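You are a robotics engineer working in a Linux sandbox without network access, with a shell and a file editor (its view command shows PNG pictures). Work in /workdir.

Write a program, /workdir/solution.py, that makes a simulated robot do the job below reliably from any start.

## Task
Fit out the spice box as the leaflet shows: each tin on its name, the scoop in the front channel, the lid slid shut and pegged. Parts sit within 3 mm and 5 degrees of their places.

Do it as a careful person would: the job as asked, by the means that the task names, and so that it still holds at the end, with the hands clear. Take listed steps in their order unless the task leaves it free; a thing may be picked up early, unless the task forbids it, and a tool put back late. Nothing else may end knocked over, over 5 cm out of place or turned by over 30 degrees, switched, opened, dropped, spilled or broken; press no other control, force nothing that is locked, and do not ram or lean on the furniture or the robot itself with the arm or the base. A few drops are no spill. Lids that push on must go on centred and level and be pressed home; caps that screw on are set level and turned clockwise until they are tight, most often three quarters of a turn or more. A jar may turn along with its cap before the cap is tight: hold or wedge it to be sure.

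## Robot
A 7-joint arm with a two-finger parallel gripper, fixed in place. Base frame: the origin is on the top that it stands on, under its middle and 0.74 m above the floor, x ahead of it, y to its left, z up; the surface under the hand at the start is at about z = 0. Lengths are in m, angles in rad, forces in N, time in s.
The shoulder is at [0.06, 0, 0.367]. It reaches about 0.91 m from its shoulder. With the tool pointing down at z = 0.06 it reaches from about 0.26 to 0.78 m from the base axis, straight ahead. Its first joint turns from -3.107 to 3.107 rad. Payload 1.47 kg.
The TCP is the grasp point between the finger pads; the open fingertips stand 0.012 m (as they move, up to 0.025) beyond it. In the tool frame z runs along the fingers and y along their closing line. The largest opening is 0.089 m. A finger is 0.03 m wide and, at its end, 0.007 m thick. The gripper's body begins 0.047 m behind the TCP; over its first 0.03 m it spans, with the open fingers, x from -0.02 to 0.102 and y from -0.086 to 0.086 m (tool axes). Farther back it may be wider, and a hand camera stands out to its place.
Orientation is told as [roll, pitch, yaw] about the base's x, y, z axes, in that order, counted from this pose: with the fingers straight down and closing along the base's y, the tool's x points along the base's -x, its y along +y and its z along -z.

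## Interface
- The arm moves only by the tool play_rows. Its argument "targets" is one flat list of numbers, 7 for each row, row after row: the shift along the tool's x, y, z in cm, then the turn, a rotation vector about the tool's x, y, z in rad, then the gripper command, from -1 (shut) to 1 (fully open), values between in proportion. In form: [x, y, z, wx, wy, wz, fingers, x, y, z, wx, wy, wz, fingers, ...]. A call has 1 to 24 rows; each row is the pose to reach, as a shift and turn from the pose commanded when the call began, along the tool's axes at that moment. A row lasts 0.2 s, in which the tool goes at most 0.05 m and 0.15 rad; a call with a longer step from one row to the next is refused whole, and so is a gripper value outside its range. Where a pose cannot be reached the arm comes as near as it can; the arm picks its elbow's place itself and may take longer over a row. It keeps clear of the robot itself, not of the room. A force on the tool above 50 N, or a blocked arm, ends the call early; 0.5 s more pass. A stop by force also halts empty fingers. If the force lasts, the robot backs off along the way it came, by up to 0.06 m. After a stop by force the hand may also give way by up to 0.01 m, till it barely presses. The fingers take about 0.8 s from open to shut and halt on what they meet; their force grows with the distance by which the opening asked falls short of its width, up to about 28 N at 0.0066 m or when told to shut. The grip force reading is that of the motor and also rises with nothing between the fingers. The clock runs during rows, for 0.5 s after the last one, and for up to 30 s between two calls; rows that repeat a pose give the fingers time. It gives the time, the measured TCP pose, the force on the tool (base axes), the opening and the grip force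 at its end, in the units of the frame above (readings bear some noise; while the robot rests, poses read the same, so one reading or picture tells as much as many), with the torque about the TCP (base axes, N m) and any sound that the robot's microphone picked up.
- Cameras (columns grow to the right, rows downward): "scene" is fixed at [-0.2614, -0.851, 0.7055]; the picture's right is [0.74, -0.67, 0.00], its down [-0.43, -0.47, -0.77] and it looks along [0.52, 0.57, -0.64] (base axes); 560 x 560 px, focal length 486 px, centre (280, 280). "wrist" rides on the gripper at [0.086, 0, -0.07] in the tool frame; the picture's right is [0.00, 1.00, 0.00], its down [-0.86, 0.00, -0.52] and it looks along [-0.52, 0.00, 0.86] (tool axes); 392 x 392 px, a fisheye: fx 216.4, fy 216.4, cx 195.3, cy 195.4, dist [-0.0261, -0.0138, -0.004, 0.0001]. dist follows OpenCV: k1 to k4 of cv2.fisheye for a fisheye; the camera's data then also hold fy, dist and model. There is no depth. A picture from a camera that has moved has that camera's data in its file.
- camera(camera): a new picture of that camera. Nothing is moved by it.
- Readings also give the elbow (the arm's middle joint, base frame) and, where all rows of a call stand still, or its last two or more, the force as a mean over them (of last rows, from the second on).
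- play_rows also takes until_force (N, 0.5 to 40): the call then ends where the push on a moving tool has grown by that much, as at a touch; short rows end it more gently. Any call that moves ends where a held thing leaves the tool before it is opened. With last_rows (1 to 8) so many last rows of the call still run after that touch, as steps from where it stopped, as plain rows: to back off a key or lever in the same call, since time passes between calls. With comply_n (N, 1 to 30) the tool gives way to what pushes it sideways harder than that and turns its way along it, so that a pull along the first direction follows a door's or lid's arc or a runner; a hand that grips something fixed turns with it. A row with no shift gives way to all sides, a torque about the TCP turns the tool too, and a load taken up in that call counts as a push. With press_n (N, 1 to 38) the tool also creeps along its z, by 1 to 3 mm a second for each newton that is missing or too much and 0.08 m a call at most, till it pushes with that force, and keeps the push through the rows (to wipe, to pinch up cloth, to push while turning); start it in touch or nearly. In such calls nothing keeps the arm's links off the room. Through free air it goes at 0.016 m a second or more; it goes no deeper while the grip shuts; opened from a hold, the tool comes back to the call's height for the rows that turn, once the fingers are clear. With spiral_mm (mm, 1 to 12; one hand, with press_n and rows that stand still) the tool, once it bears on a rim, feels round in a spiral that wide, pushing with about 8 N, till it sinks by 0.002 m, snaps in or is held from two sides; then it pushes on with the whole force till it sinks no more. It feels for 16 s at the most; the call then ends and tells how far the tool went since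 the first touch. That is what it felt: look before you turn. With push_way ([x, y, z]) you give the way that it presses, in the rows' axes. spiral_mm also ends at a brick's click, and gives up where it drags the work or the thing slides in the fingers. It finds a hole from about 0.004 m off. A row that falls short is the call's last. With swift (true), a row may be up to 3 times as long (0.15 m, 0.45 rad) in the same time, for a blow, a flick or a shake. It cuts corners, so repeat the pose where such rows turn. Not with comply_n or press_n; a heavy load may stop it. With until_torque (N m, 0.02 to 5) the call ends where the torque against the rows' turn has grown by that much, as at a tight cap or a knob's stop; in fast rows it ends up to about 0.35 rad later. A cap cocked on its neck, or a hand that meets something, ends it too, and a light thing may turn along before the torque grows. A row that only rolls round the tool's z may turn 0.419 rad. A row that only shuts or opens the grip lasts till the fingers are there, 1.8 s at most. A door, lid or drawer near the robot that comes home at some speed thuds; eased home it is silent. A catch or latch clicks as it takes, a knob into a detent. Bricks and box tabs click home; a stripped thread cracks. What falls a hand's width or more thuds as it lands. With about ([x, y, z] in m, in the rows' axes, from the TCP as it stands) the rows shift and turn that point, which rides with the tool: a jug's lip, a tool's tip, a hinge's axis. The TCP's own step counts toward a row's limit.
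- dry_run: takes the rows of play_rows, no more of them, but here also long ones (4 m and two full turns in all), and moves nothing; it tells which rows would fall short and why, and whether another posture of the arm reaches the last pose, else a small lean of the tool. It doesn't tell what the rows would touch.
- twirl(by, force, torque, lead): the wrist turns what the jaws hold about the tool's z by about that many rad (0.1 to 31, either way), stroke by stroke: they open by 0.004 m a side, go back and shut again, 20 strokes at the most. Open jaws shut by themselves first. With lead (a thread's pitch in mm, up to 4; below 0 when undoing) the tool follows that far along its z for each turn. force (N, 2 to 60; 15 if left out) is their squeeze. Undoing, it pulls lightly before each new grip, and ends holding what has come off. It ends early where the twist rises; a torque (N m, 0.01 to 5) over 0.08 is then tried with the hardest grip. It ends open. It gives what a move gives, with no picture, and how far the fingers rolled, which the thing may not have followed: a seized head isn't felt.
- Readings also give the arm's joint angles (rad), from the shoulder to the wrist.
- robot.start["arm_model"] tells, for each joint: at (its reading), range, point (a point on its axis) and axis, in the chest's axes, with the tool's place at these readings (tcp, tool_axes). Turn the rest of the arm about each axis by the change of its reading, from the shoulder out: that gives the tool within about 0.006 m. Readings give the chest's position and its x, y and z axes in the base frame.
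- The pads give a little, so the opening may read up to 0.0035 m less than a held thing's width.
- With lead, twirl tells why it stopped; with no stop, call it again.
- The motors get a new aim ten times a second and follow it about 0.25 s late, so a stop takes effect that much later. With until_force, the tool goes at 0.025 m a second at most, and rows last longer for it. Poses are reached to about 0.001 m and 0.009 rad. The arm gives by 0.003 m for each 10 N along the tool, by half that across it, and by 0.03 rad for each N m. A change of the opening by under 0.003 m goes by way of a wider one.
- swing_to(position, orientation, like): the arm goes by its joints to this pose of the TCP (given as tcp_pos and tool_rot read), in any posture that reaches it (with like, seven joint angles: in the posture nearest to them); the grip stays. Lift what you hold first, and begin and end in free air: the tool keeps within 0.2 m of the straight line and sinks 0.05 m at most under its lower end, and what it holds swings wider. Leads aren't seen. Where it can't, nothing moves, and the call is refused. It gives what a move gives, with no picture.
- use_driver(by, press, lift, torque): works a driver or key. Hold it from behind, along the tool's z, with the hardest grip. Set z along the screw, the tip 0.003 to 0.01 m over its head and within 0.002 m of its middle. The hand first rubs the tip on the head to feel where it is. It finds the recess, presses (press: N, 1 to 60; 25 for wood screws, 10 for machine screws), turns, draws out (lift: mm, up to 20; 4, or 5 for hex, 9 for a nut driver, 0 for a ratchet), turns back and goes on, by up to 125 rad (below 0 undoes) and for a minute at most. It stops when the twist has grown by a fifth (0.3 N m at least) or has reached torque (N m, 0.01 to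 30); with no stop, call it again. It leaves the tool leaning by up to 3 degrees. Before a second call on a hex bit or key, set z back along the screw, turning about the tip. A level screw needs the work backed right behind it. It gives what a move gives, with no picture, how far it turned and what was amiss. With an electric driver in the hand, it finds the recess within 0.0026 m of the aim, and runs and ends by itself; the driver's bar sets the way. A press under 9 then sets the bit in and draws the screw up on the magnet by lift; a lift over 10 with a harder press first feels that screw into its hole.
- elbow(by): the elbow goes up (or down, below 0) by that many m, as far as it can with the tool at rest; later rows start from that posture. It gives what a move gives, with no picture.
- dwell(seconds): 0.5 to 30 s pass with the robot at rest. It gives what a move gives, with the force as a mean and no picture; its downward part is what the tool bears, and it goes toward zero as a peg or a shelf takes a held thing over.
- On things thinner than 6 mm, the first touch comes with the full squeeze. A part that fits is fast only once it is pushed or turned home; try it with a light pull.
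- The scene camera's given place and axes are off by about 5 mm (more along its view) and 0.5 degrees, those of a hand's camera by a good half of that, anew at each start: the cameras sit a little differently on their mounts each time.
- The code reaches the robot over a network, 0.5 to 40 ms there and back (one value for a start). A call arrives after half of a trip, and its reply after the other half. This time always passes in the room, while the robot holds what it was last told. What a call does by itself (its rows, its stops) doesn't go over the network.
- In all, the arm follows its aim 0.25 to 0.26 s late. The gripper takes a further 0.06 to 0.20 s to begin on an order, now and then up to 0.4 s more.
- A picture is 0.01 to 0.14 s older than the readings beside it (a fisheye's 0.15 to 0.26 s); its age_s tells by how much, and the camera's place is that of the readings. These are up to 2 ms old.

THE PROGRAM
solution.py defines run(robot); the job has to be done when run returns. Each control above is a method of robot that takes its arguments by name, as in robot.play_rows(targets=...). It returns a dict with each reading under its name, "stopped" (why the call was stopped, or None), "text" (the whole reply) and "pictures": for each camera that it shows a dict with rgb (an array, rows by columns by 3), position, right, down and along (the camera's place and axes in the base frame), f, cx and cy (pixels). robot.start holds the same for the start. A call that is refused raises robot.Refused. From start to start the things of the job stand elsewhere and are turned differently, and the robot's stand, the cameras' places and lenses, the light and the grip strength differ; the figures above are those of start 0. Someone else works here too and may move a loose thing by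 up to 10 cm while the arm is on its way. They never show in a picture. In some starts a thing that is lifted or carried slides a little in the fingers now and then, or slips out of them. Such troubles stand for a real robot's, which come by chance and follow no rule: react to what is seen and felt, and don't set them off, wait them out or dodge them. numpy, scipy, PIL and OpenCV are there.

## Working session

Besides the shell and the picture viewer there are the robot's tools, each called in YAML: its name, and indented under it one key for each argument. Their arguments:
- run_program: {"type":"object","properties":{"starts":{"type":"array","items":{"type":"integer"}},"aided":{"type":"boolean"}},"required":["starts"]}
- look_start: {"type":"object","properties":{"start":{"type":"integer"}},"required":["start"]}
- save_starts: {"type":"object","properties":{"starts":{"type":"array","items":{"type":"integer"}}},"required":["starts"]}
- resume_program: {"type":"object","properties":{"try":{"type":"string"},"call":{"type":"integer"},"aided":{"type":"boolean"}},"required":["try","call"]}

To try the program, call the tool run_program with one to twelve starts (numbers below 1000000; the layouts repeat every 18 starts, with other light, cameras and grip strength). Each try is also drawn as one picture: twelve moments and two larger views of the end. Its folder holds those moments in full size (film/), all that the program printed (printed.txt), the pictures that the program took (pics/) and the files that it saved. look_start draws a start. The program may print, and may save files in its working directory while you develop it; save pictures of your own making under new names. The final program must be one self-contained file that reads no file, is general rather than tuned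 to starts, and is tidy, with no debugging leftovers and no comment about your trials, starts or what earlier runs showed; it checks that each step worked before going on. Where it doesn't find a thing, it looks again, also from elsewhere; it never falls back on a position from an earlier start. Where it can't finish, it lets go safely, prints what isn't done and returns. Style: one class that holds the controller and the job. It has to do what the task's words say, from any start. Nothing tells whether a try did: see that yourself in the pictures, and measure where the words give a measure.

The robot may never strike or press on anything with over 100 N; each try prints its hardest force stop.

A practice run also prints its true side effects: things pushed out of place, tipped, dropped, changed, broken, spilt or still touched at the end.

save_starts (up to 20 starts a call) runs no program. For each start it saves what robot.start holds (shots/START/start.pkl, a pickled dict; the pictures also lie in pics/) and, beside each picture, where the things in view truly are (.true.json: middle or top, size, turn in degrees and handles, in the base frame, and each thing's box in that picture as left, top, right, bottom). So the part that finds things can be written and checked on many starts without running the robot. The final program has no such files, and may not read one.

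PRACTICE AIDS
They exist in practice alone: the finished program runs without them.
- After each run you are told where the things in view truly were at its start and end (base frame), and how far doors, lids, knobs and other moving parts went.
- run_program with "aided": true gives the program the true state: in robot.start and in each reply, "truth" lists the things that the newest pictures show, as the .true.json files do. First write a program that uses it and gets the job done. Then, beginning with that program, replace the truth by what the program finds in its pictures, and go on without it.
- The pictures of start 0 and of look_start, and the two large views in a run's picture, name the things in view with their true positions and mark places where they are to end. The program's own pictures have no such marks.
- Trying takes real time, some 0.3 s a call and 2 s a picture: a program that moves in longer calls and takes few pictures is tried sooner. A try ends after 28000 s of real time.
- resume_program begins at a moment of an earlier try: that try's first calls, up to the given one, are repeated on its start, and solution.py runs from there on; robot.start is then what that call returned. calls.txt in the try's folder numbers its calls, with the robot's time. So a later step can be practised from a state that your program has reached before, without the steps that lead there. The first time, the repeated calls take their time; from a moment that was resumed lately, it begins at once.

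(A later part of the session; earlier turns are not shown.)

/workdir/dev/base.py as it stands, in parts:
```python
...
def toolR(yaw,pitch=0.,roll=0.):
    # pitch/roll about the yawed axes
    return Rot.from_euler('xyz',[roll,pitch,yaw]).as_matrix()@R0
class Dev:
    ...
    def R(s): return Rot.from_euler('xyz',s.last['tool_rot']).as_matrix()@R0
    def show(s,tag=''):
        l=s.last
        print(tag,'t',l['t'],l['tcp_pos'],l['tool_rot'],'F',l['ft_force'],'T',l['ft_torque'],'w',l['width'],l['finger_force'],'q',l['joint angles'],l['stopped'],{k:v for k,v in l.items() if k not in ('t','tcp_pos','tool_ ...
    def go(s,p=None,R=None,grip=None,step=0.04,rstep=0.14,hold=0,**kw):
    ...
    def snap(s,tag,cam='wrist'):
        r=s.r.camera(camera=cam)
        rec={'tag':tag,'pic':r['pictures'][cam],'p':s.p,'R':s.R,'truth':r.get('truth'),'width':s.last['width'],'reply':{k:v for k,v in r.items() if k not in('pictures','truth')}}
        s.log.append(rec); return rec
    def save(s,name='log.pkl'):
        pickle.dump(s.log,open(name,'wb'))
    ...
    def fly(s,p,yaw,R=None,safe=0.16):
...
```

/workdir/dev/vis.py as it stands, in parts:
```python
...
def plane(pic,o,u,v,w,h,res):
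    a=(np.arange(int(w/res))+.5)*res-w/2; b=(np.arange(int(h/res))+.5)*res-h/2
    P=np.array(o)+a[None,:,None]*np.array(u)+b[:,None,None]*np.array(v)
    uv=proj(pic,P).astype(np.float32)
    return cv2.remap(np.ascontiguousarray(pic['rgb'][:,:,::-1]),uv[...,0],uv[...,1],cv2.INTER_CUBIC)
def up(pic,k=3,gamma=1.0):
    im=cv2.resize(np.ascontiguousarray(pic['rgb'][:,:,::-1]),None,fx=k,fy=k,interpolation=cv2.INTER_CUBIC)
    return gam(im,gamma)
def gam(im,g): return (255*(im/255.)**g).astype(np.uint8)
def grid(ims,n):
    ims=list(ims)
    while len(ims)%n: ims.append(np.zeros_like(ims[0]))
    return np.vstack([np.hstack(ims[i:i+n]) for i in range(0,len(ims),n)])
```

View /workdir/v/a.png

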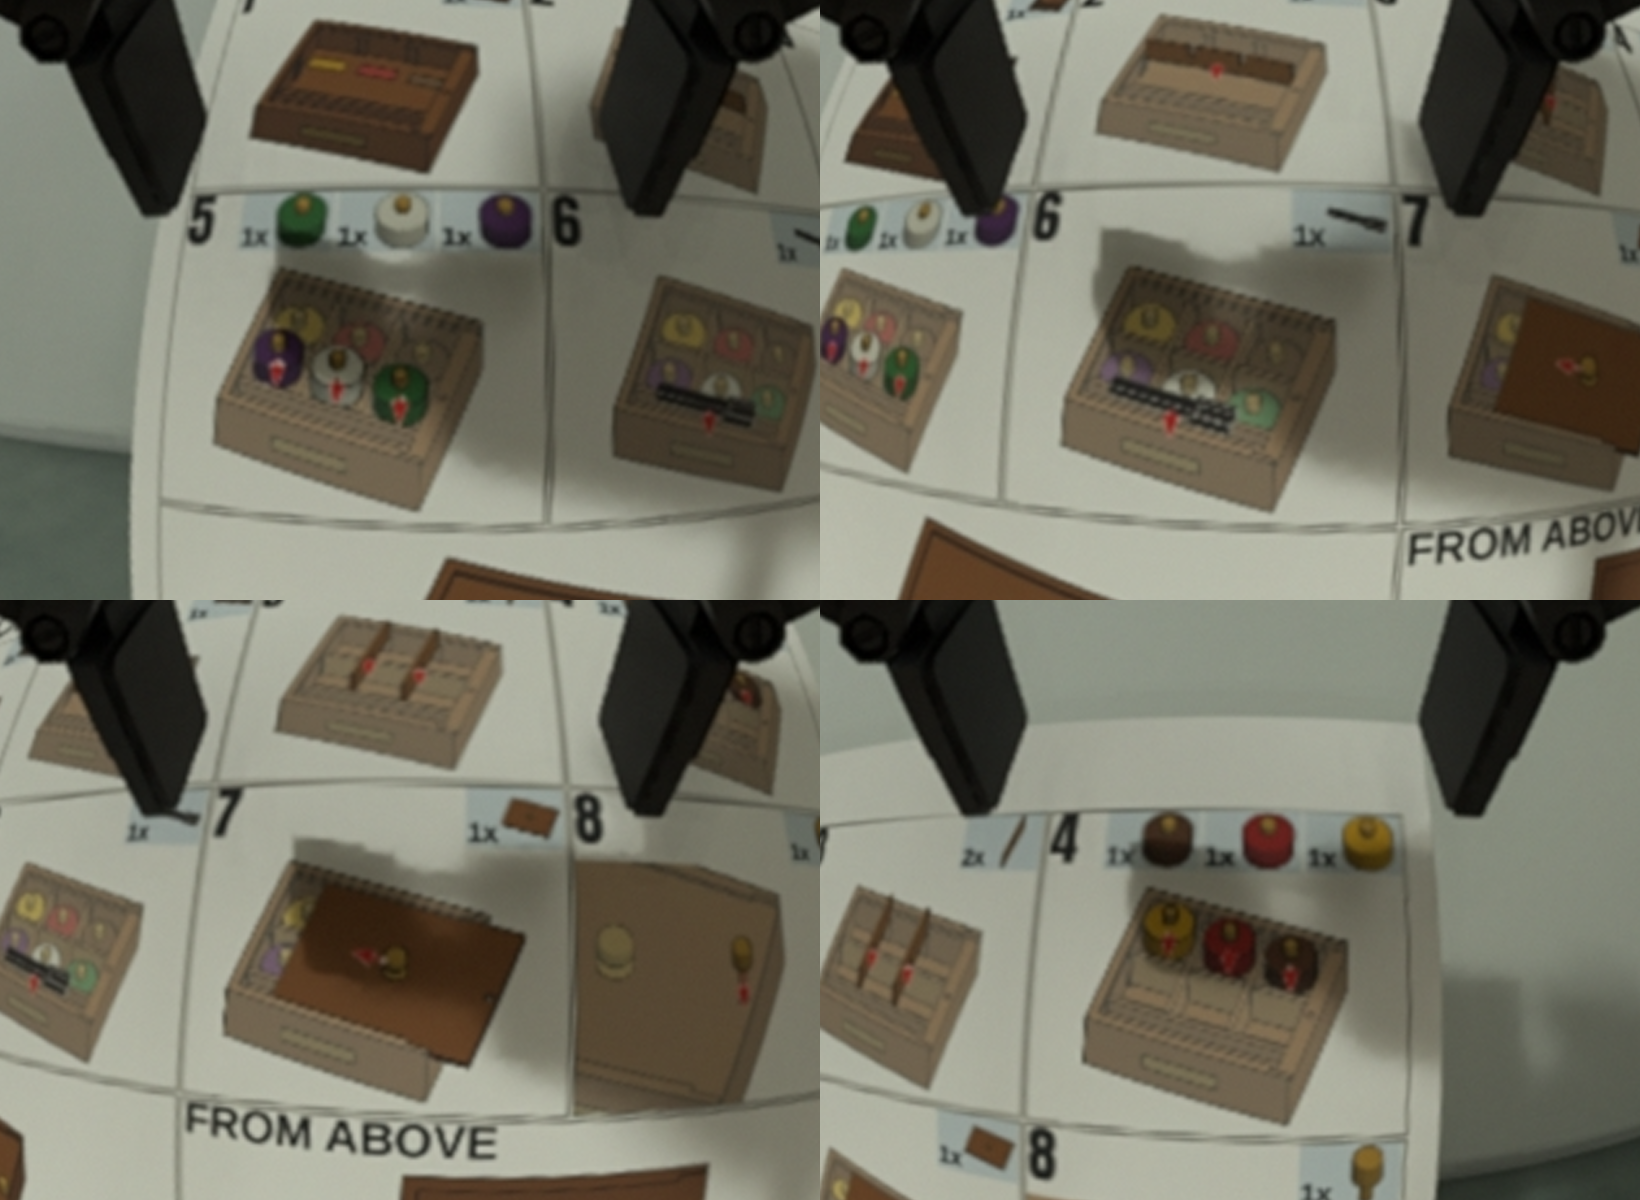

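View /workdir/v/b.png

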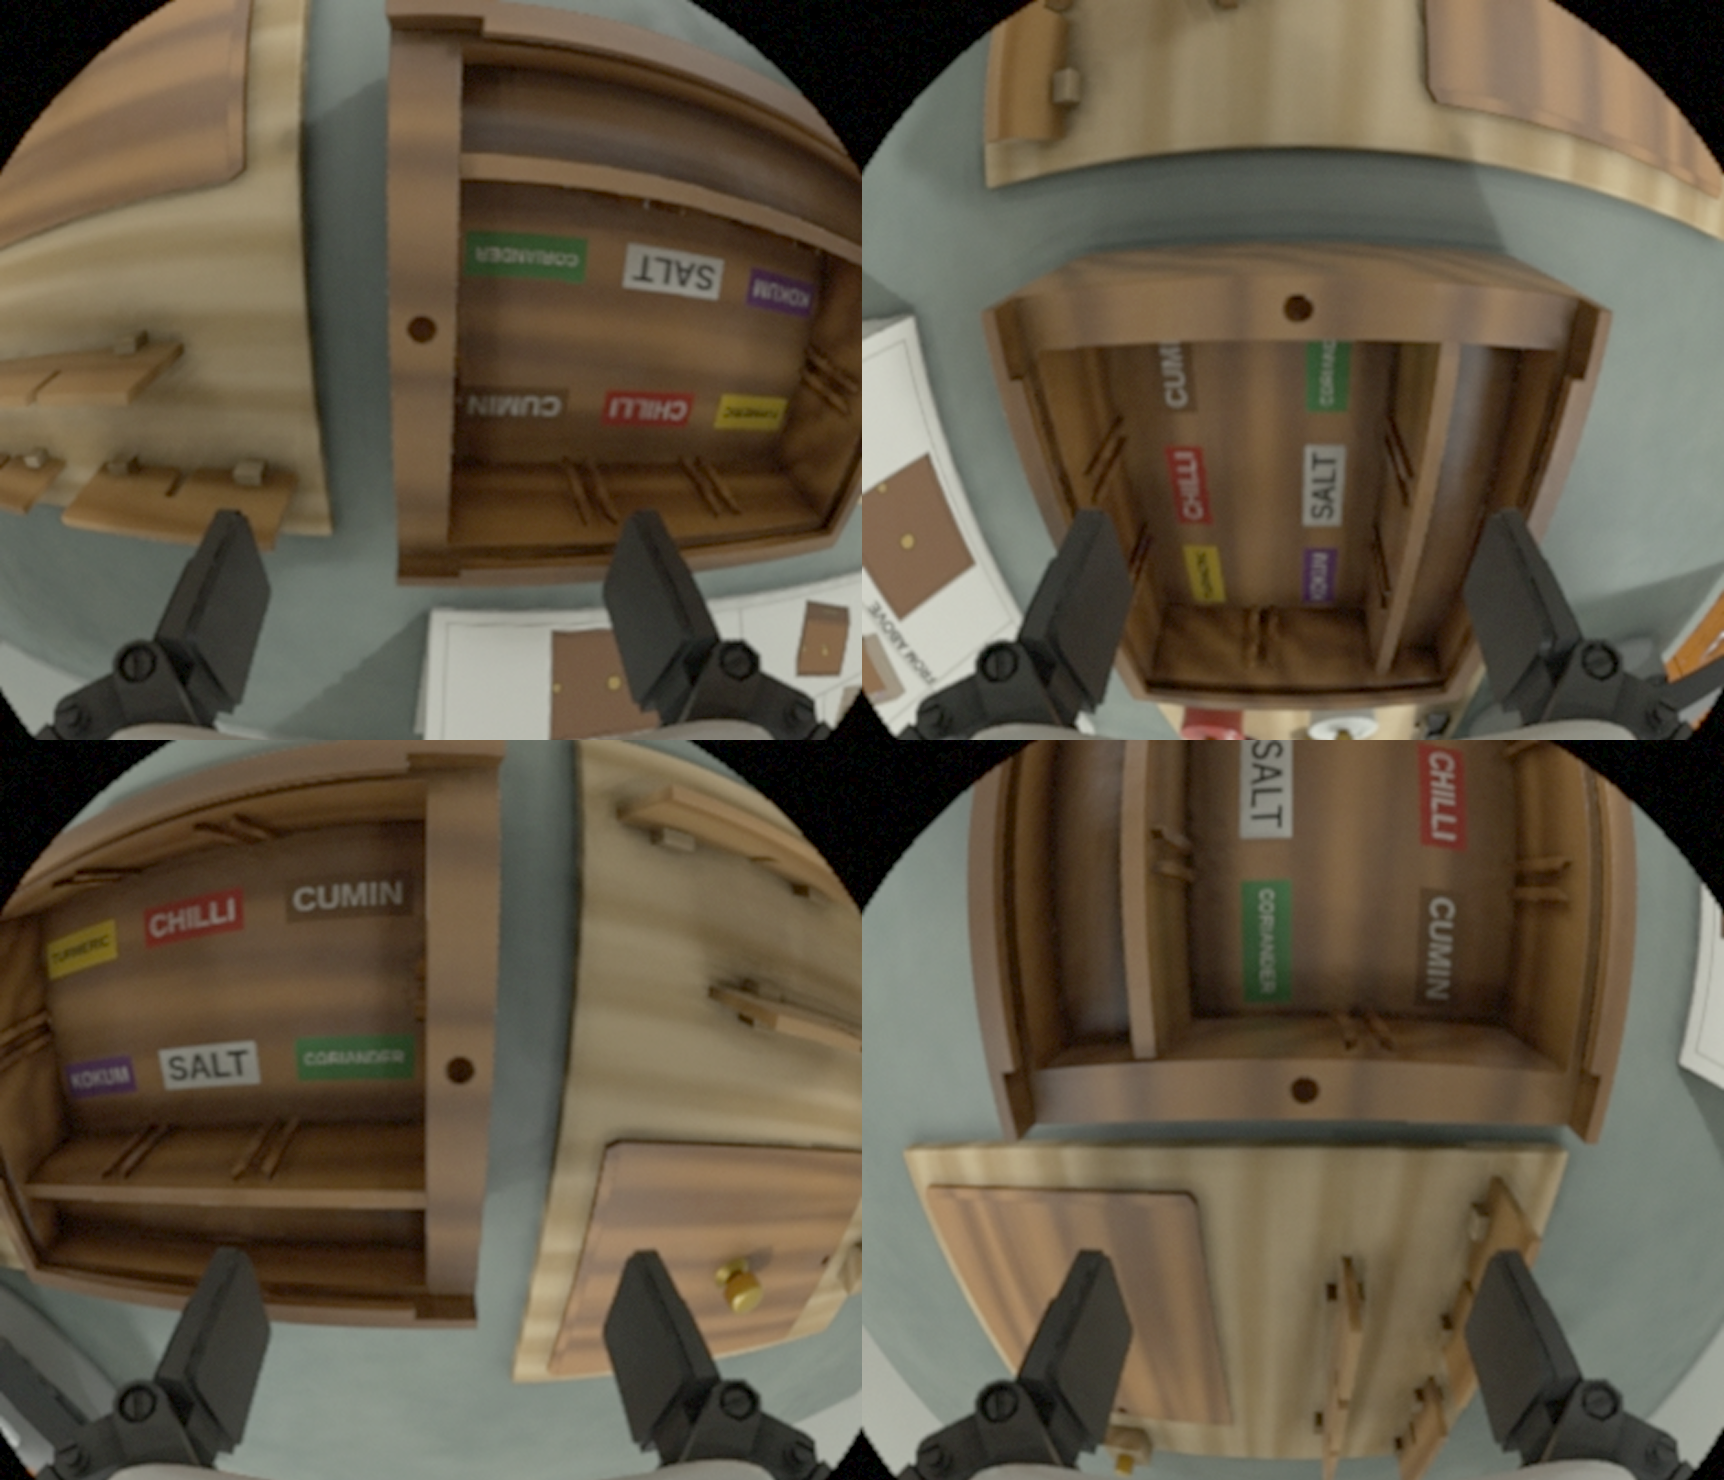

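View /workdir/v/c.png

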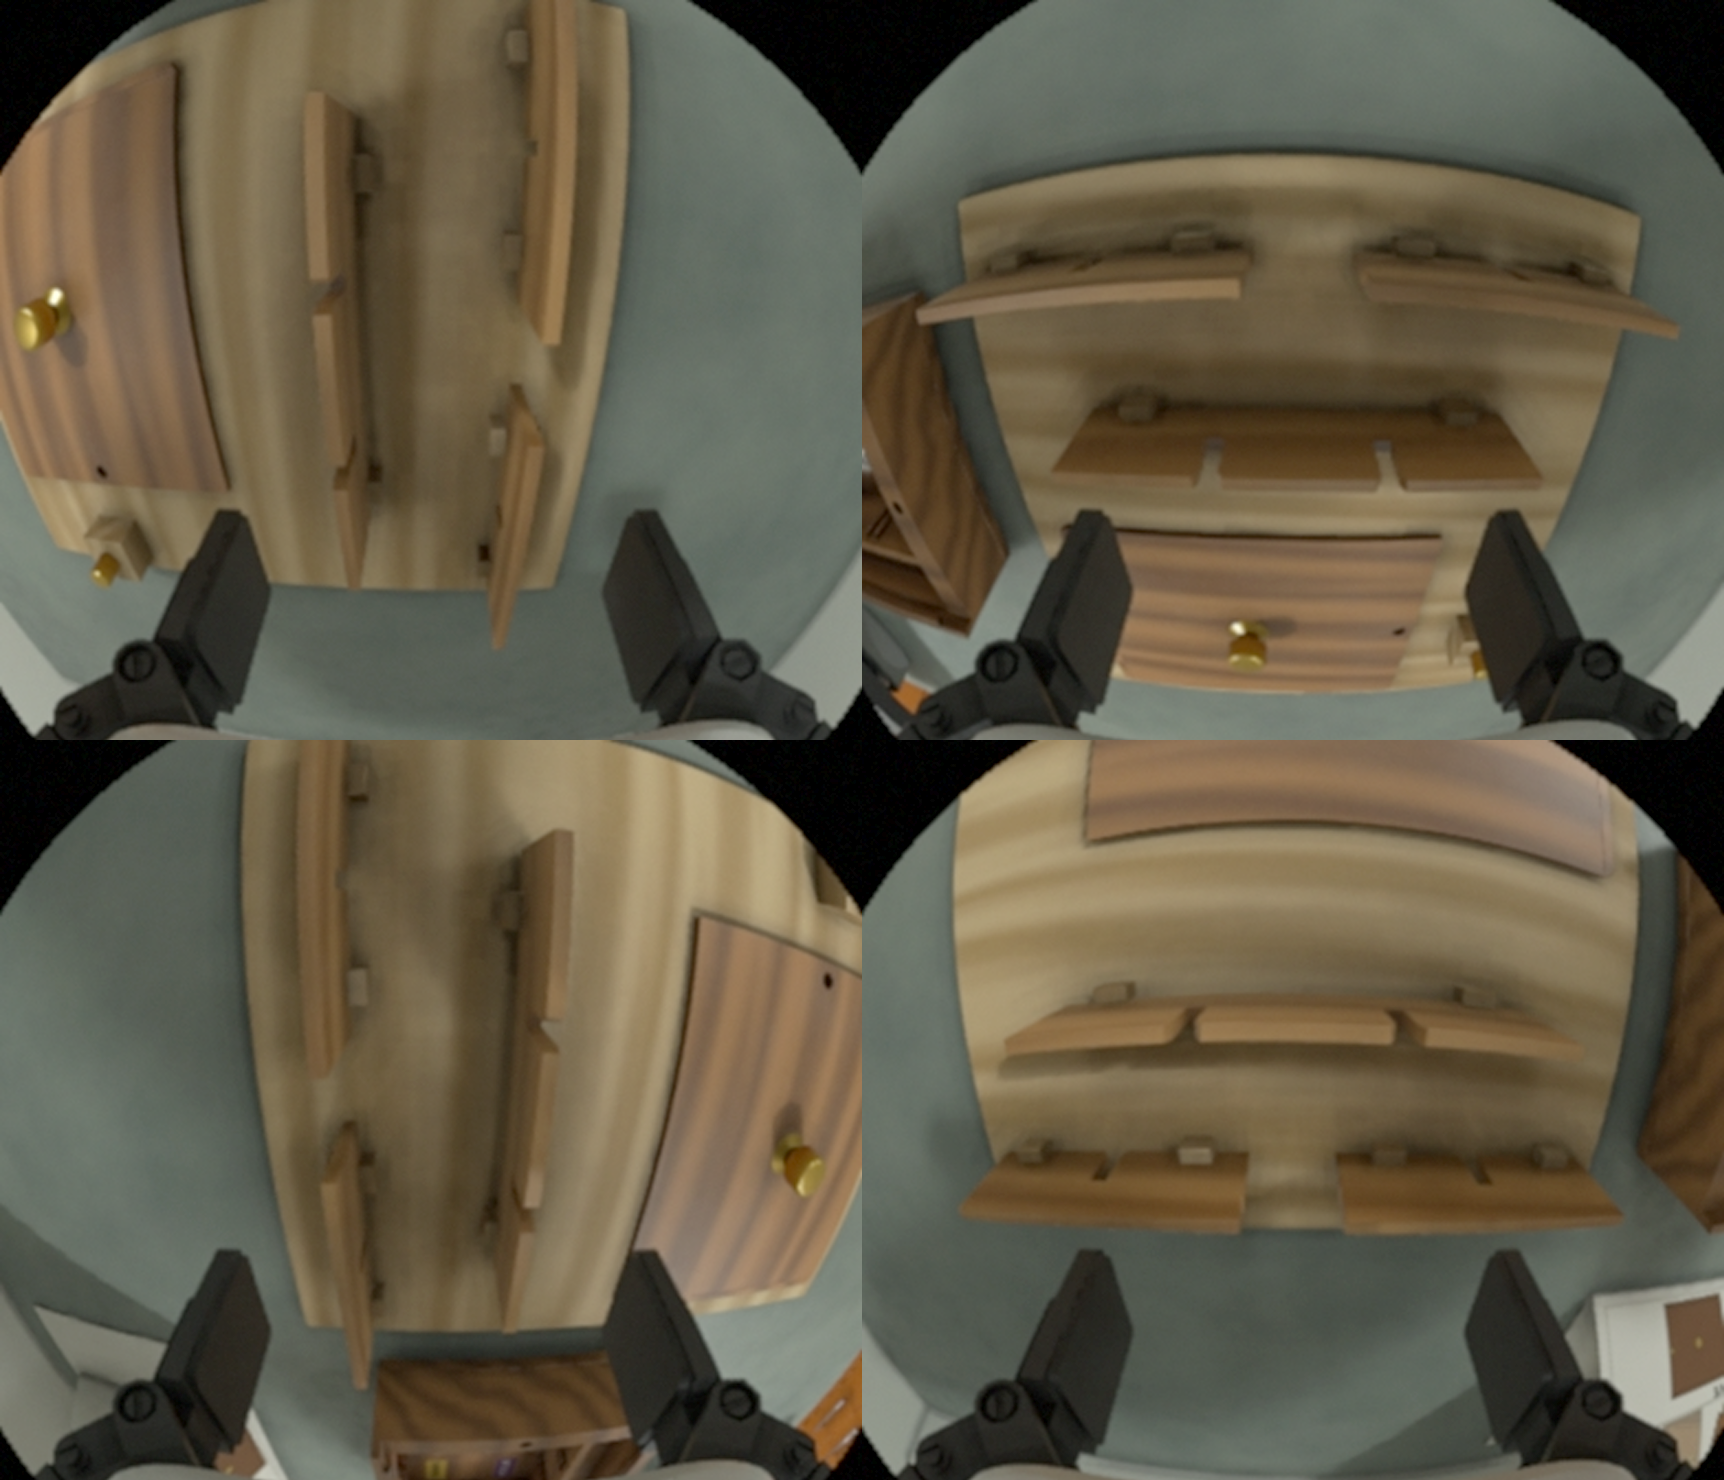

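```bash
cd /workdir; python3 -c "
import sys; sys.path.insert(0,'dev')
from vis import *
L=pickle.load(open('runs/004_start0/log.pkl','rb'))
cv2.imwrite('v/a.png',grid([up(L[i]['pic'],2.0,0.8)[:640] for i in (28,31,33,36)],2))
"
```

```text
(no output)
```

View /workdir/v/a.png

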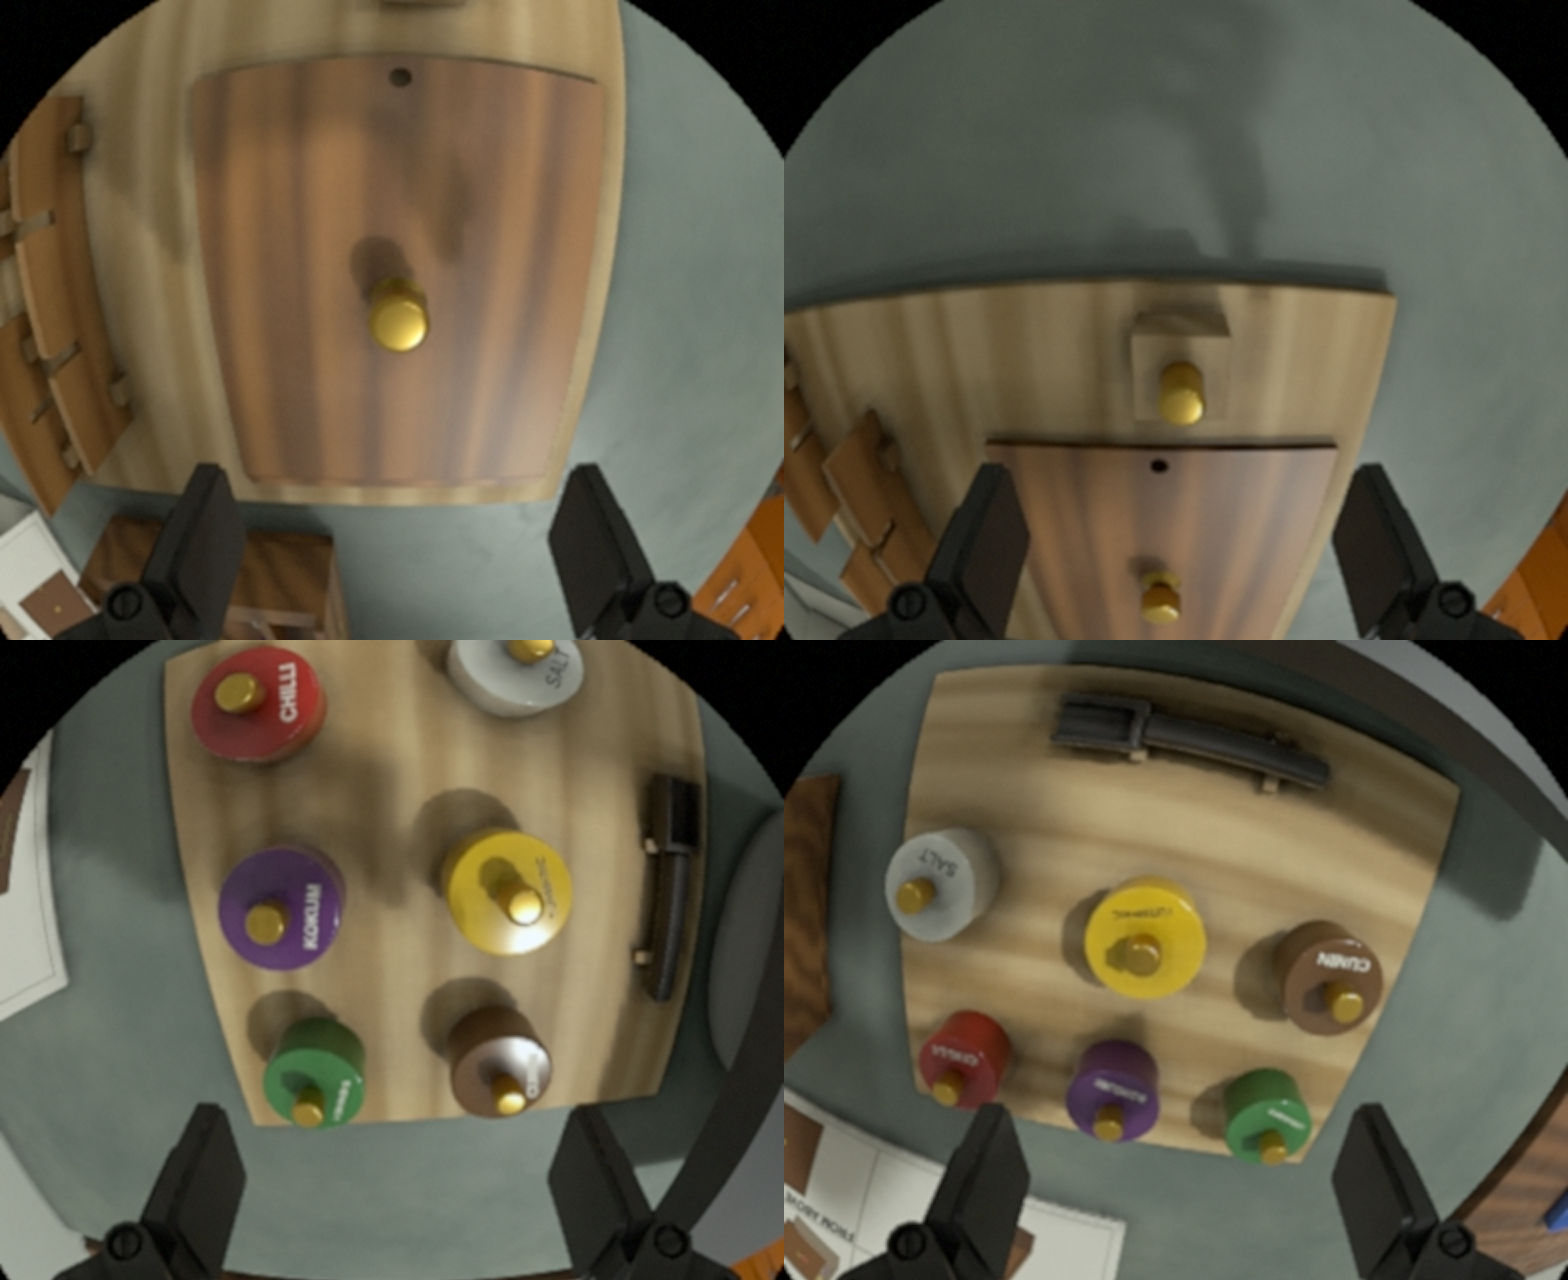

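```bash
cd /workdir; python3 -c "
import sys; sys.path.insert(0,'dev')
from vis import *
ims=[]
for i in (0,5,9,10,16,2):
    d=pickle.load(open(f'shots/{i}/start.pkl','rb'))
    im=gam(plane(d['pictures']['scene'],[0.05,0,0.1],[0,-1,0],[-1,0,0],0.5,0.5,0.001),0.6)
    for k in range(0,500,50):
        cv2.line(im,(k,0),(k,500),(0,255,255),1) if k in(150,250,350) else None; cv2.line(im,(0,k),(500,k),(0,255,255),1) if k in (100,200,300,400) else None
    ims.append(im)
cv2.imwrite('v/a.png',grid(ims,3))
"
```

```text
(no output)
```

View /workdir/v/a.png

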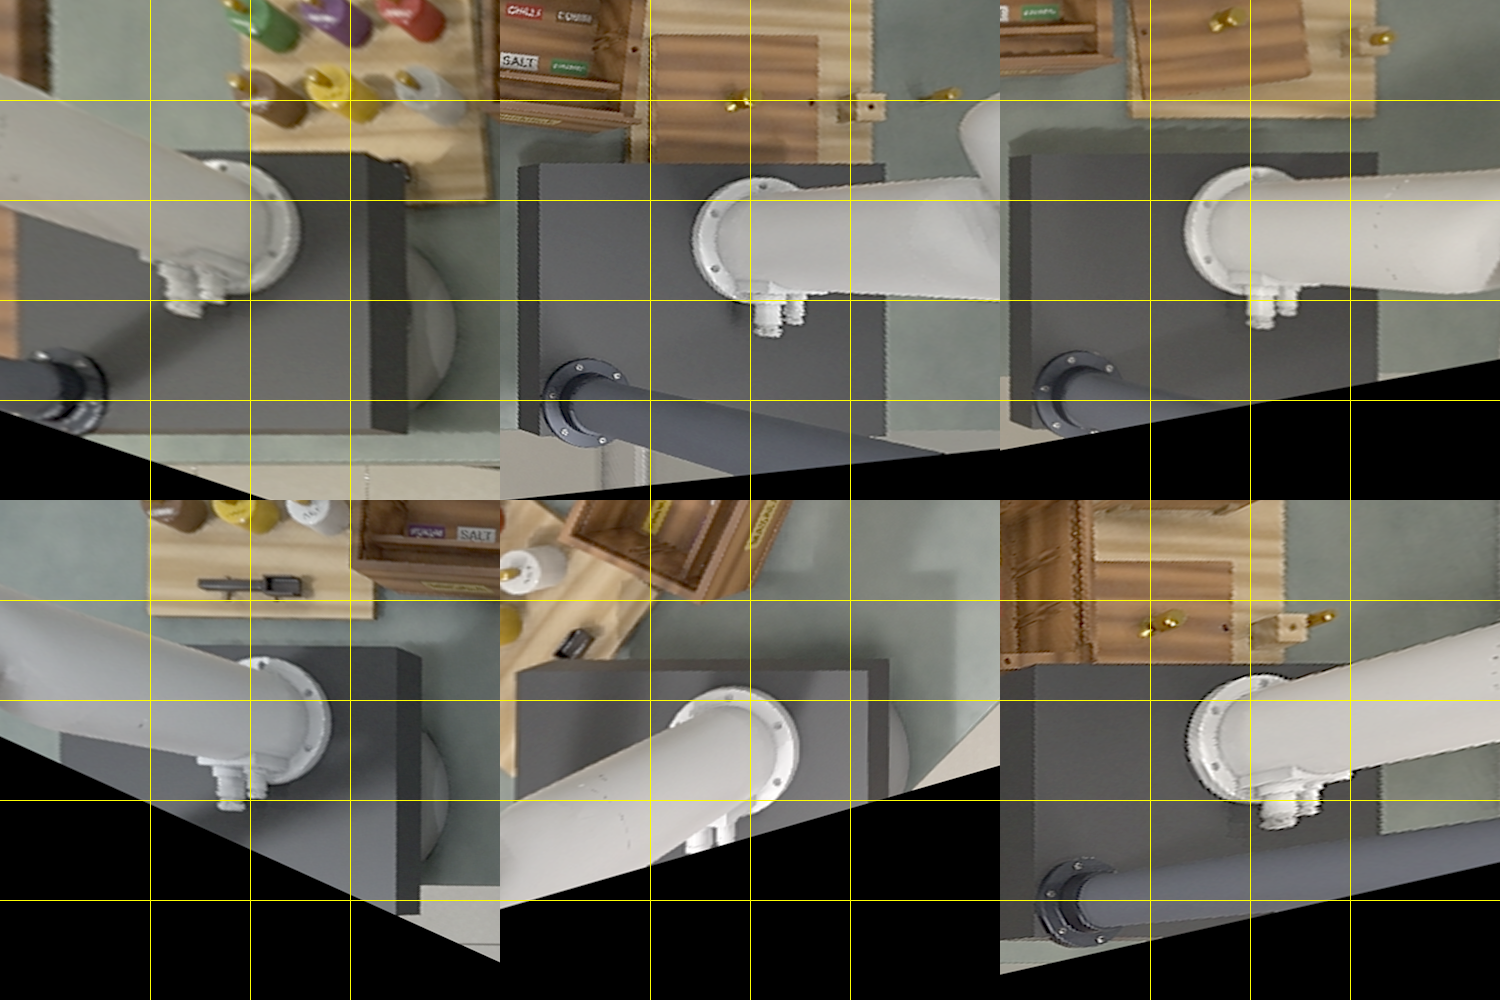

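```bash
cd /workdir; cat > dev/e3.py <<'EOF'
def run(robot):
    d=Dev(robot); rad=np.radians
    def dry(p,R,g,tag):
        dd=d.R.T@(np.array(p)-d.p); w=Rot.from_matrix(d.R.T@R).as_rotvec()
        t=time.time()
        try:
            r=robot.dry_run(targets=[float(x) for x in [*(dd*100),*w,g]])
            print(tag,round(time.time()-t,2),{k:v for k,v in r.items() if k not in('text','truth','pictures')} if tag=='first' else '',r['text'].replace('\n',' | '))
        except robot.Refused as e: print(tag,'refused',e)
    d.fly([0.33,-0.3,0.22],rad(230))
    for yaw in (228,138):
        d.go(R=toolR(rad(yaw)))
        for g in (1,-0.4,-1):
            d.go(grip=g); d.go(hold=2); d.show('g'); d.snap('g%d_%.1f'%(yaw,g),'scene'); d.snap('gw%.1f'%g)
    d.fly([0.3,0.0,0.16],rad(180)); d.show()
    dry([0.25,0,0.05],toolR(rad(180)),-0.3,'first')
    for x in (0.24,0.22,0.20,0.18,0.165):
        for pitch in (0,0.2,0.4,0.6):
            dry([x,0,0.045],toolR(rad(180),-pitch),-0.3,f'x{x} yaw180 pitch{pitch}')
    d.fly([0.3,0.0,0.16],rad(90)); d.show()
    for x in (0.22,0.19,0.165):
        for roll,pitch in ((0,0),(0.3,0),(-0.3,0),(0.6,0),(-0.6,0),(0,0.6),(0,-0.6),(0,0.9),(0,-0.9)):
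            dry([x,0,0.04],toolR(rad(90),pitch,roll),-0.3,f'x{x} yaw90 roll{roll} pitch{pitch}')
    d.save()
EOF
cat dev/base.py dev/e3.py > solution.py
```

```text
(no output)
```

run_program:
  starts: [0]

```text
start 0: the program ran to its end; ended at 33 s after 80 calls; force stops 0; side effects: none; picture: runs/005_start0/film.png
truly, at the start (base frame, m): spice box middle [0.28, -0.307, 0.035], turned -90.0 degrees; long divider middle [0.301, -0.572, 0.032], turned -90.0 degrees; short divider middle [0.361, -0.502, 0.032], turned -90.0 degrees; short divider middle [0.36, -0.642, 0.032], turned -90.0 degrees; turmeric tin middle [0.25, -0.016, 0.033], turned -70.0 degrees; chilli tin middle [0.341, -0.092, 0.033], turned -88.0 degrees; cumin tin middle [0.244, 0.066, 0.033], turned -79.0 degrees; kokum tin middle [0.335, -0.01, 0.033], turned -97.0 degrees; salt tin middle [0.248, -0.112, 0.033], turned -107.0 degrees; coriander tin middle [0.329, 0.072, 0.033], turned -106.0 degrees; spice scoop middle [0.165, -0.022, 0.022], turned -86.0 degrees; sliding lid middle [0.164, -0.547, 0.024], turned -90.0 degrees; lid peg middle [0.155, -0.681, 0.029], turned -90.0 degrees; spice box leaflet middle [0.566, -0.187, 0.133], turned -94.0 degrees; tin board middle [0.26, -0.015, 0.008], turned -86.0 degrees
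truly, at the end (base frame, m): spice box middle [0.28, -0.307, 0.035], turned -90.0 degrees; long divider middle [0.301, -0.572, 0.032], turned -90.0 degrees; short divider middle [0.361, -0.502, 0.032], turned -90.0 degrees; short divider middle [0.36, -0.642, 0.032], turned -90.0 degrees; turmeric tin middle [0.25, -0.016, 0.033], turned -70.0 degrees; chilli tin middle [0.341, -0.092, 0.033], turned -88.0 degrees; cumin tin middle [0.244, 0.066, 0.033], turned -79.0 degrees; kokum tin middle [0.335, -0.01, 0.033], turned -97.0 degrees; salt tin middle [0.248, -0.112, 0.033], turned -107.0 degrees; coriander tin middle [0.329, 0.072, 0.033], turned -106.0 degrees; spice scoop middle [0.165, -0.022, 0.022], turned -86.0 degrees; sliding lid middle [0.164, -0.547, 0.024], turned -90.0 degrees; lid peg middle [0.155, -0.681, 0.029], turned -90.0 degrees; tin board middle [0.26, -0.015, 0.008], turned -86.0 degrees; spice box leaflet middle [0.566, -0.187, 0.133], turned -94.0 degrees
t: row 1 (row 1: the arm would meet the robot's body; short by 0.11 m and 0.209 rad; no clear posture reaches the last pose from here; it does with the tool turned by [-0.349, 0.367, -0.105] rad about the base axes)
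x0.19 yaw90 roll0.6 pitch0 0.16  every row is in reach
x0.19 yaw90 roll-0.6 pitch0 0.28  would fall short: row 1 (row 1: the arm would meet the robot's body; short by 0.127 m and 0.471 rad; no clear posture reaches the last pose from here)
x0.19 yaw90 roll0 pitch0.6 0.26  every row is in reach
x0.19 yaw90 roll0 pitch-0.6 0.26  every row is in reach
x0.19 yaw90 roll0 pitch0.9 0.27  every row is in reach
x0.19 yaw90 roll0 pitch-0.9 0.29  would fall short: row 1 (row 1: the arm would meet the robot's body; short by 0.004 m and 0.017 rad; no clear posture reaches the last pose from here; it does with the tool turned by [-0.192, 0.122, 0.14] rad about the base axes)
x0.165 yaw90 roll0 pitch0 0.32  would fall short: row 1 (row 1: the arm would meet the robot's body; short by 0.102 m and 0.0 rad; no clear posture reaches the last pose from here)
x0.165 yaw90 roll0.3 pitch0 0.31  would fall short: row 1 (row 1: the arm would meet the robot's body; short by 0.02 m and 0.035 rad; no clear posture reaches the last pose from here; it does with the tool turned by [0.0, 0.262, 0.0] rad about the base axes)
x0.165 yaw90 roll-0.3 pitch0 0.28  would fall short: row 1 (row 1: the arm would meet the robot's body; short by 0.132 m and 0.227 rad; no clear posture reaches the last pose from here)
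x0.165 yaw90 roll0.6 pitch0 0.15  every row is in reach
x0.165 yaw90 roll-0.6 pitch0 0.3  would fall short: row 1 (row 1: joint 4 at its end (1 is at the shoulder); short by 0.145 m and 0.489 rad; no clear posture reaches the last pose from here)
x0.165 yaw90 roll0 pitch0.6 0.26  would fall short: row 1 (row 1: the arm would meet the robot's body; short by 0.04 m and 0.122 rad; no clear posture reaches the last pose from here)
x0.165 yaw90 roll0 pitch-0.6 0.29  would fall short: row 1 (row 1: the arm would meet the robot's body; short by 0.038 m and 0.122 rad; no clear posture reaches the last pose from here)
x0.165 yaw90 roll0 pitch0.9 0.33  would fall short: row 1 (row 1: the arm would meet the robot's body; short by 0.035 m and 0.175 rad; no clear posture reaches the last pose from here)
x0.165 yaw90 roll0 pitch-0.9 0.33  would fall short: row 1 (row 1: the arm would meet the robot's body; short by 0.036 m and 0.175 rad; no clear posture reaches the last pose from here)
```

```bash
cd /workdir; cut -c1-420 runs/005_start0/printed.txt | sed 's/{"joints.*//'
```

```text
g t 8.9 [0.3302, -0.3002, 0.2191] [0.0, -0.004, -2.304] F [0.5, 0.7, -0.3] T [0.02, 0.0, 0.0] w 0.0888 0.1 q [-0.714, -0.054, -0.122, 2.44, -0.016, 0.756, -1.662] None {'mean force': [0.02, -0.25, -0.04], "joints allow a turn about the tool's z of": [4.712, -1.396]} []
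g t 11.4 [0.3302, -0.3002, 0.219] [0.0, -0.004, -2.304] F [0.0, -1.1, 0.0] T [0.02, 0.01, 0.0] w 0.0266 0.0 q [-0.714, -0.054, -0.122, 2.44, -0.016, 0.754, -1.662] None {'mean force': [0.4, 0.06, 0.2], "joints allow a turn about the tool's z of": [4.712, -1.396]} []
g t 14.0 [0.3302, -0.3002, 0.219] [0.0, -0.004, -2.304] F [-0.8, 0.2, 0.4] T [-0.01, -0.03, -0.01] w 0.0 22.2 q [-0.714, -0.054, -0.122, 2.44, -0.016, 0.754, -1.662] None {'mean force': [0.01, -0.09, 0.08], "joints allow a turn about the tool's z of": [4.712, -1.396]} []
g t 19.7 [0.3305, -0.3002, 0.2194] [-0.001, 0.0, 2.407] F [0.1, 0.3, 0.4] T [0.01, 0.01, 0.07] w 0.0889 0.1 q [-0.738, -0.052, -0.101, 2.438, -0.005, 0.756, -0.099] None {'mean force': [-0.28, 0.25, -0.08], "joints allow a turn about the tool's z of": [3.142, -2.967]} []
g t 22.5 [0.3305, -0.3002, 0.2193] [-0.001, 0.0, 2.407] F [0.0, 0.3, -0.6] T [-0.01, 0.01, -0.02] w 0.0263 0.1 q [-0.738, -0.052, -0.101, 2.438, -0.005, 0.756, -0.099] None {'mean force': [-0.17, -0.02, 0.05], "joints allow a turn about the tool's z of": [3.142, -2.967]} []
g t 24.8 [0.3305, -0.3002, 0.2193] [-0.001, 0.0, 2.407] F [-0.3, -0.3, 0.5] T [-0.01, 0.0, 0.01] w 0.0 20.1 q [-0.738, -0.052, -0.101, 2.438, -0.005, 0.756, -0.099] None {'mean force': [0.21, 0.05, -0.12], "joints allow a turn about the tool's z of": [3.142, -2.967]} []
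 t 27.9 [0.3009, 0.0006, 0.1601] [-0.001, 0.003, 3.142] F [-0.4, 0.5, 0.1] T [0.0, 0.0, 0.04] w 0.0 20.9 q [-0.162, -0.483, 0.222, 3.039, 0.188, 0.583, -0.124] None 
first 0.16 {'stopped': None, 'every row is in reach': ''} every row is in reach
x0.24 yaw180 pitch0 0.27  every row is in reach
x0.24 yaw180 pitch0.2 0.15  every row is in reach
x0.24 yaw180 pitch0.4 0.15  every row is in reach
x0.24 yaw180 pitch0.6 0.16  every row is in reach
x0.22 yaw180 pitch0 0.27  every row is in reach
x0.22 yaw180 pitch0.2 0.15  every row is in reach
x0.22 yaw180 pitch0.4 0.15  every row is in reach
x0.22 yaw180 pitch0.6 0.15  every row is in reach
x0.2 yaw180 pitch0 0.27  every row is in reach
x0.2 yaw180 pitch0.2 0.31  every row is in reach
x0.2 yaw180 pitch0.4 0.14  every row is in reach
x0.2 yaw180 pitch0.6 0.15  every row is in reach
x0.18 yaw180 pitch0 0.29  would fall short: row 1 (row 1: joint 4 at its end (1 is at the shoulder); short by 0.068 m and 0.0 rad; no clear posture reaches the last pose from here; it does with the tool turned by [0.0, 0.262, 0.0] rad about the base axes)
x0.18 yaw180 pitch0.2 0.33  would fall short: row 1 (row 1: the arm would meet the robot's body; short by 0.004 m and 0.0 rad; no clear posture reaches the last pose from here; it does with the tool turned by [-0.175, 0.192, 0.035] rad about the base axes)
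x0.18 yaw180 pitch0.4 0.15  every row is in reach
x0.18 yaw180 pitch0.6 0.14  every row is in reach
x0.165 yaw180 pitch0 0.32  would fall short: row 1 (row 1: the arm would meet the robot's body; short by 0.097 m and 0.0 rad; no clear posture reaches the last pose from here; it does with the tool turned by [-0.367, 0.367, 0.0] rad about the base axes)
x0.165 yaw180 pitch0.2 0.27  would fall short: row 1 (row 1: the arm would meet the robot's body; short by 0.023 m and 0.035 rad; no clear posture reaches the last pose from here; it does with the tool turned by [-0.175, 0.192, 0.035] rad about the base axes)
x0.165 yaw180 pitch0.4 0.14  every row is in reach
x0.165 yaw180 pitch0.6 0.15  every row is in reach
 t 32.2 [0.3016, 0.0001, 0.1604] [-0.002, 0.004, 1.58] F [-0.7, 0.4, -0.4] T [0.02, -0.04, -0.01] w 0.0 20.8 q [-0.429, -0.527, 0.574, 3.019, 0.475, 0.628, 1.248] None 
x0.22 yaw90 roll0 pitch0 0.24  every row is in reach
x0.22 yaw90 roll0.3 pitch0 0.17  every row is in reach
x0.22 yaw90 roll-0.3 pitch0 0.27  would fall short: row 1 (row 1: the arm would meet the robot's body; short by 0.025 m and 0.052 rad; no clear posture reaches the last pose from here; it does with the tool turned by [-0.175, 0.192, -0.052] rad about the base axes)
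x0.22 yaw90 roll0.6 pitch0 0.15  every row is in reach
x0.22 yaw90 roll-0.6 pitch0 0.25  would fall short: row 1 (row 1: joint 4 at its end (1 is at the shoulder); short by 0.104 m and 0.419 rad; no clear posture reaches the last pose from here; it does with the tool turned by [-0.297, 0.367, -0.209] rad about the base axes)
x0.22 yaw90 roll0 pitch0.6 0.24  every row is in reach
x0.22 yaw90 roll0 pitch-0.6 0.16  every row is in reach
x0.22 yaw90 roll0 pitch0.9 0.28  every row is in reach
x0.22 yaw90 roll0 pitch-0.9 0.14  every row is in reach
x0.19 yaw90 roll0 pitch0 0.27  would fall short: row 1 (row 1: the arm would meet the robot's body; short by 0.009 m and 0.0 rad; no clear posture reaches the last pose from here; it does with the tool turned by [-0.192, 0.192, 0.0] rad about the base axes)
x0.19 yaw90 roll0.3 pitch0 0.16  every row is in reach
x0.19 yaw90 roll-0.3 pitch0 0.25  would fall short: row 1 (row 1: the arm would meet the robot's body; short by 0.11 m and 0.209 rad; no clear posture reaches the last pose from here; it does with the tool turned by [-0.349, 0.367, -0.105] rad about the base axes)
x0.19 yaw90 roll0.6 pitch0 0.16  every row is in reach
x0.19 yaw90 roll-0.6 pitch0 0.28  would fall short: row 1 (row 1: the arm would meet the robot's body; short by 0.127 m and 0.471 rad; no clear posture reaches the last pose from here)
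x0.19 yaw90 roll0 pitch0.6 0.26  every row is in reach
x0.19 yaw90 roll0 pitch-0.6 0.26  every row is in reach
x0.19 yaw90 roll0 pitch0.9 0.27  every row is in reach
x0.19 yaw90 roll0 pitch-0.9 0.29  would fall short: row 1 (row 1: the arm would meet the robot's body; short by 0.004 m and 0.017 rad; no clear posture reaches the last pose from here; it does with the tool turned by [-0.192, 0.122, 0.14] rad about the base axes)
x0.165 yaw90 roll0 pitch0 0.32  would fall short: row 1 (row 1: the arm would meet the robot's body; short by 0.102 m and 0.0 rad; no clear posture reaches the last pose from here)
x0.165 yaw90 roll0.3 pitch0 0.31  would fall short: row 1 (row 1: the arm would meet the robot's body; short by 0.02 m and 0.035 rad; no clear posture reaches the last pose from here; it does with the tool turned by [0.0, 0.262, 0.0] rad about the base axes)
x0.165 yaw90 roll-0.3 pitch0 0.28  would fall short: row 1 (row 1: the arm would meet the robot's body; short by 0.132 m and 0.227 rad; no clear posture reaches the last pose from here)
x0.165 yaw90 roll0.6 pitch0 0.15  every row is in reach
x0.165 yaw90 roll-0.6 pitch0 0.3  would fall short: row 1 (row 1: joint 4 at its end (1 is at the shoulder); short by 0.145 m and 0.489 rad; no clear posture reaches the last pose from here)
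x0.165 yaw90 roll0 pitch0.6 0.26  would fall short: row 1 (row 1: the arm would meet the robot's body; short by 0.04 m and 0.122 rad; no clear posture reaches the last pose from here)
x0.165 yaw90 roll0 pitch-0.6 0.29  would fall short: row 1 (row 1: the arm would meet the robot's body; short by 0.038 m and 0.122 rad; no clear posture reaches the last pose from here)
x0.165 yaw90 roll0 pitch0.9 0.33  would fall short: row 1 (row 1: the arm would meet the robot's body; short by 0.035 m and 0.175 rad; no clear posture reaches the last pose from here)
x0.165 yaw90 roll0 pitch-0.9 0.33  would fall short: row 1 (row 1: the arm would meet the robot's body; short by 0.036 m and 0.175 rad; no clear posture reaches the last pose from here)
```

```bash
cd /workdir; python3 -c "
import sys; sys.path.insert(0,'dev')
from vis import *
L=pickle.load(open('runs/005_start0/log.pkl','rb'))
ims=[]
for l in L:
    if l['tag'].startswith('gw'): continue
    R=l['R']; u=R[:,1] if '228' in l['tag'] else R[:,0]
    im=gam(plane(l['pic'],l['p']+[0,0,0.09],u,[0,0,-1],0.28,0.28,0.00055),0.7)
    for k in np.arange(-0.1,0.11,0.05):
        c=int((k+0.14)/0.00055); cv2.line(im,(c,0),(c,600),(0,255,255),1)
    for k in np.arange(0,0.21,0.05):
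        c=int((0.23-k)/0.00055); cv2.line(im,(0,c),(600,c),(0,255,255),1)
    ims.append(im)
cv2.imwrite('v/a.png',grid(ims,3))
cv2.imwrite('v/b.png',grid([up(l['pic'],1.3,0.7) for l in L if l['tag'].startswith('gw')][:3],3))
"
```

```text
(no output)
```

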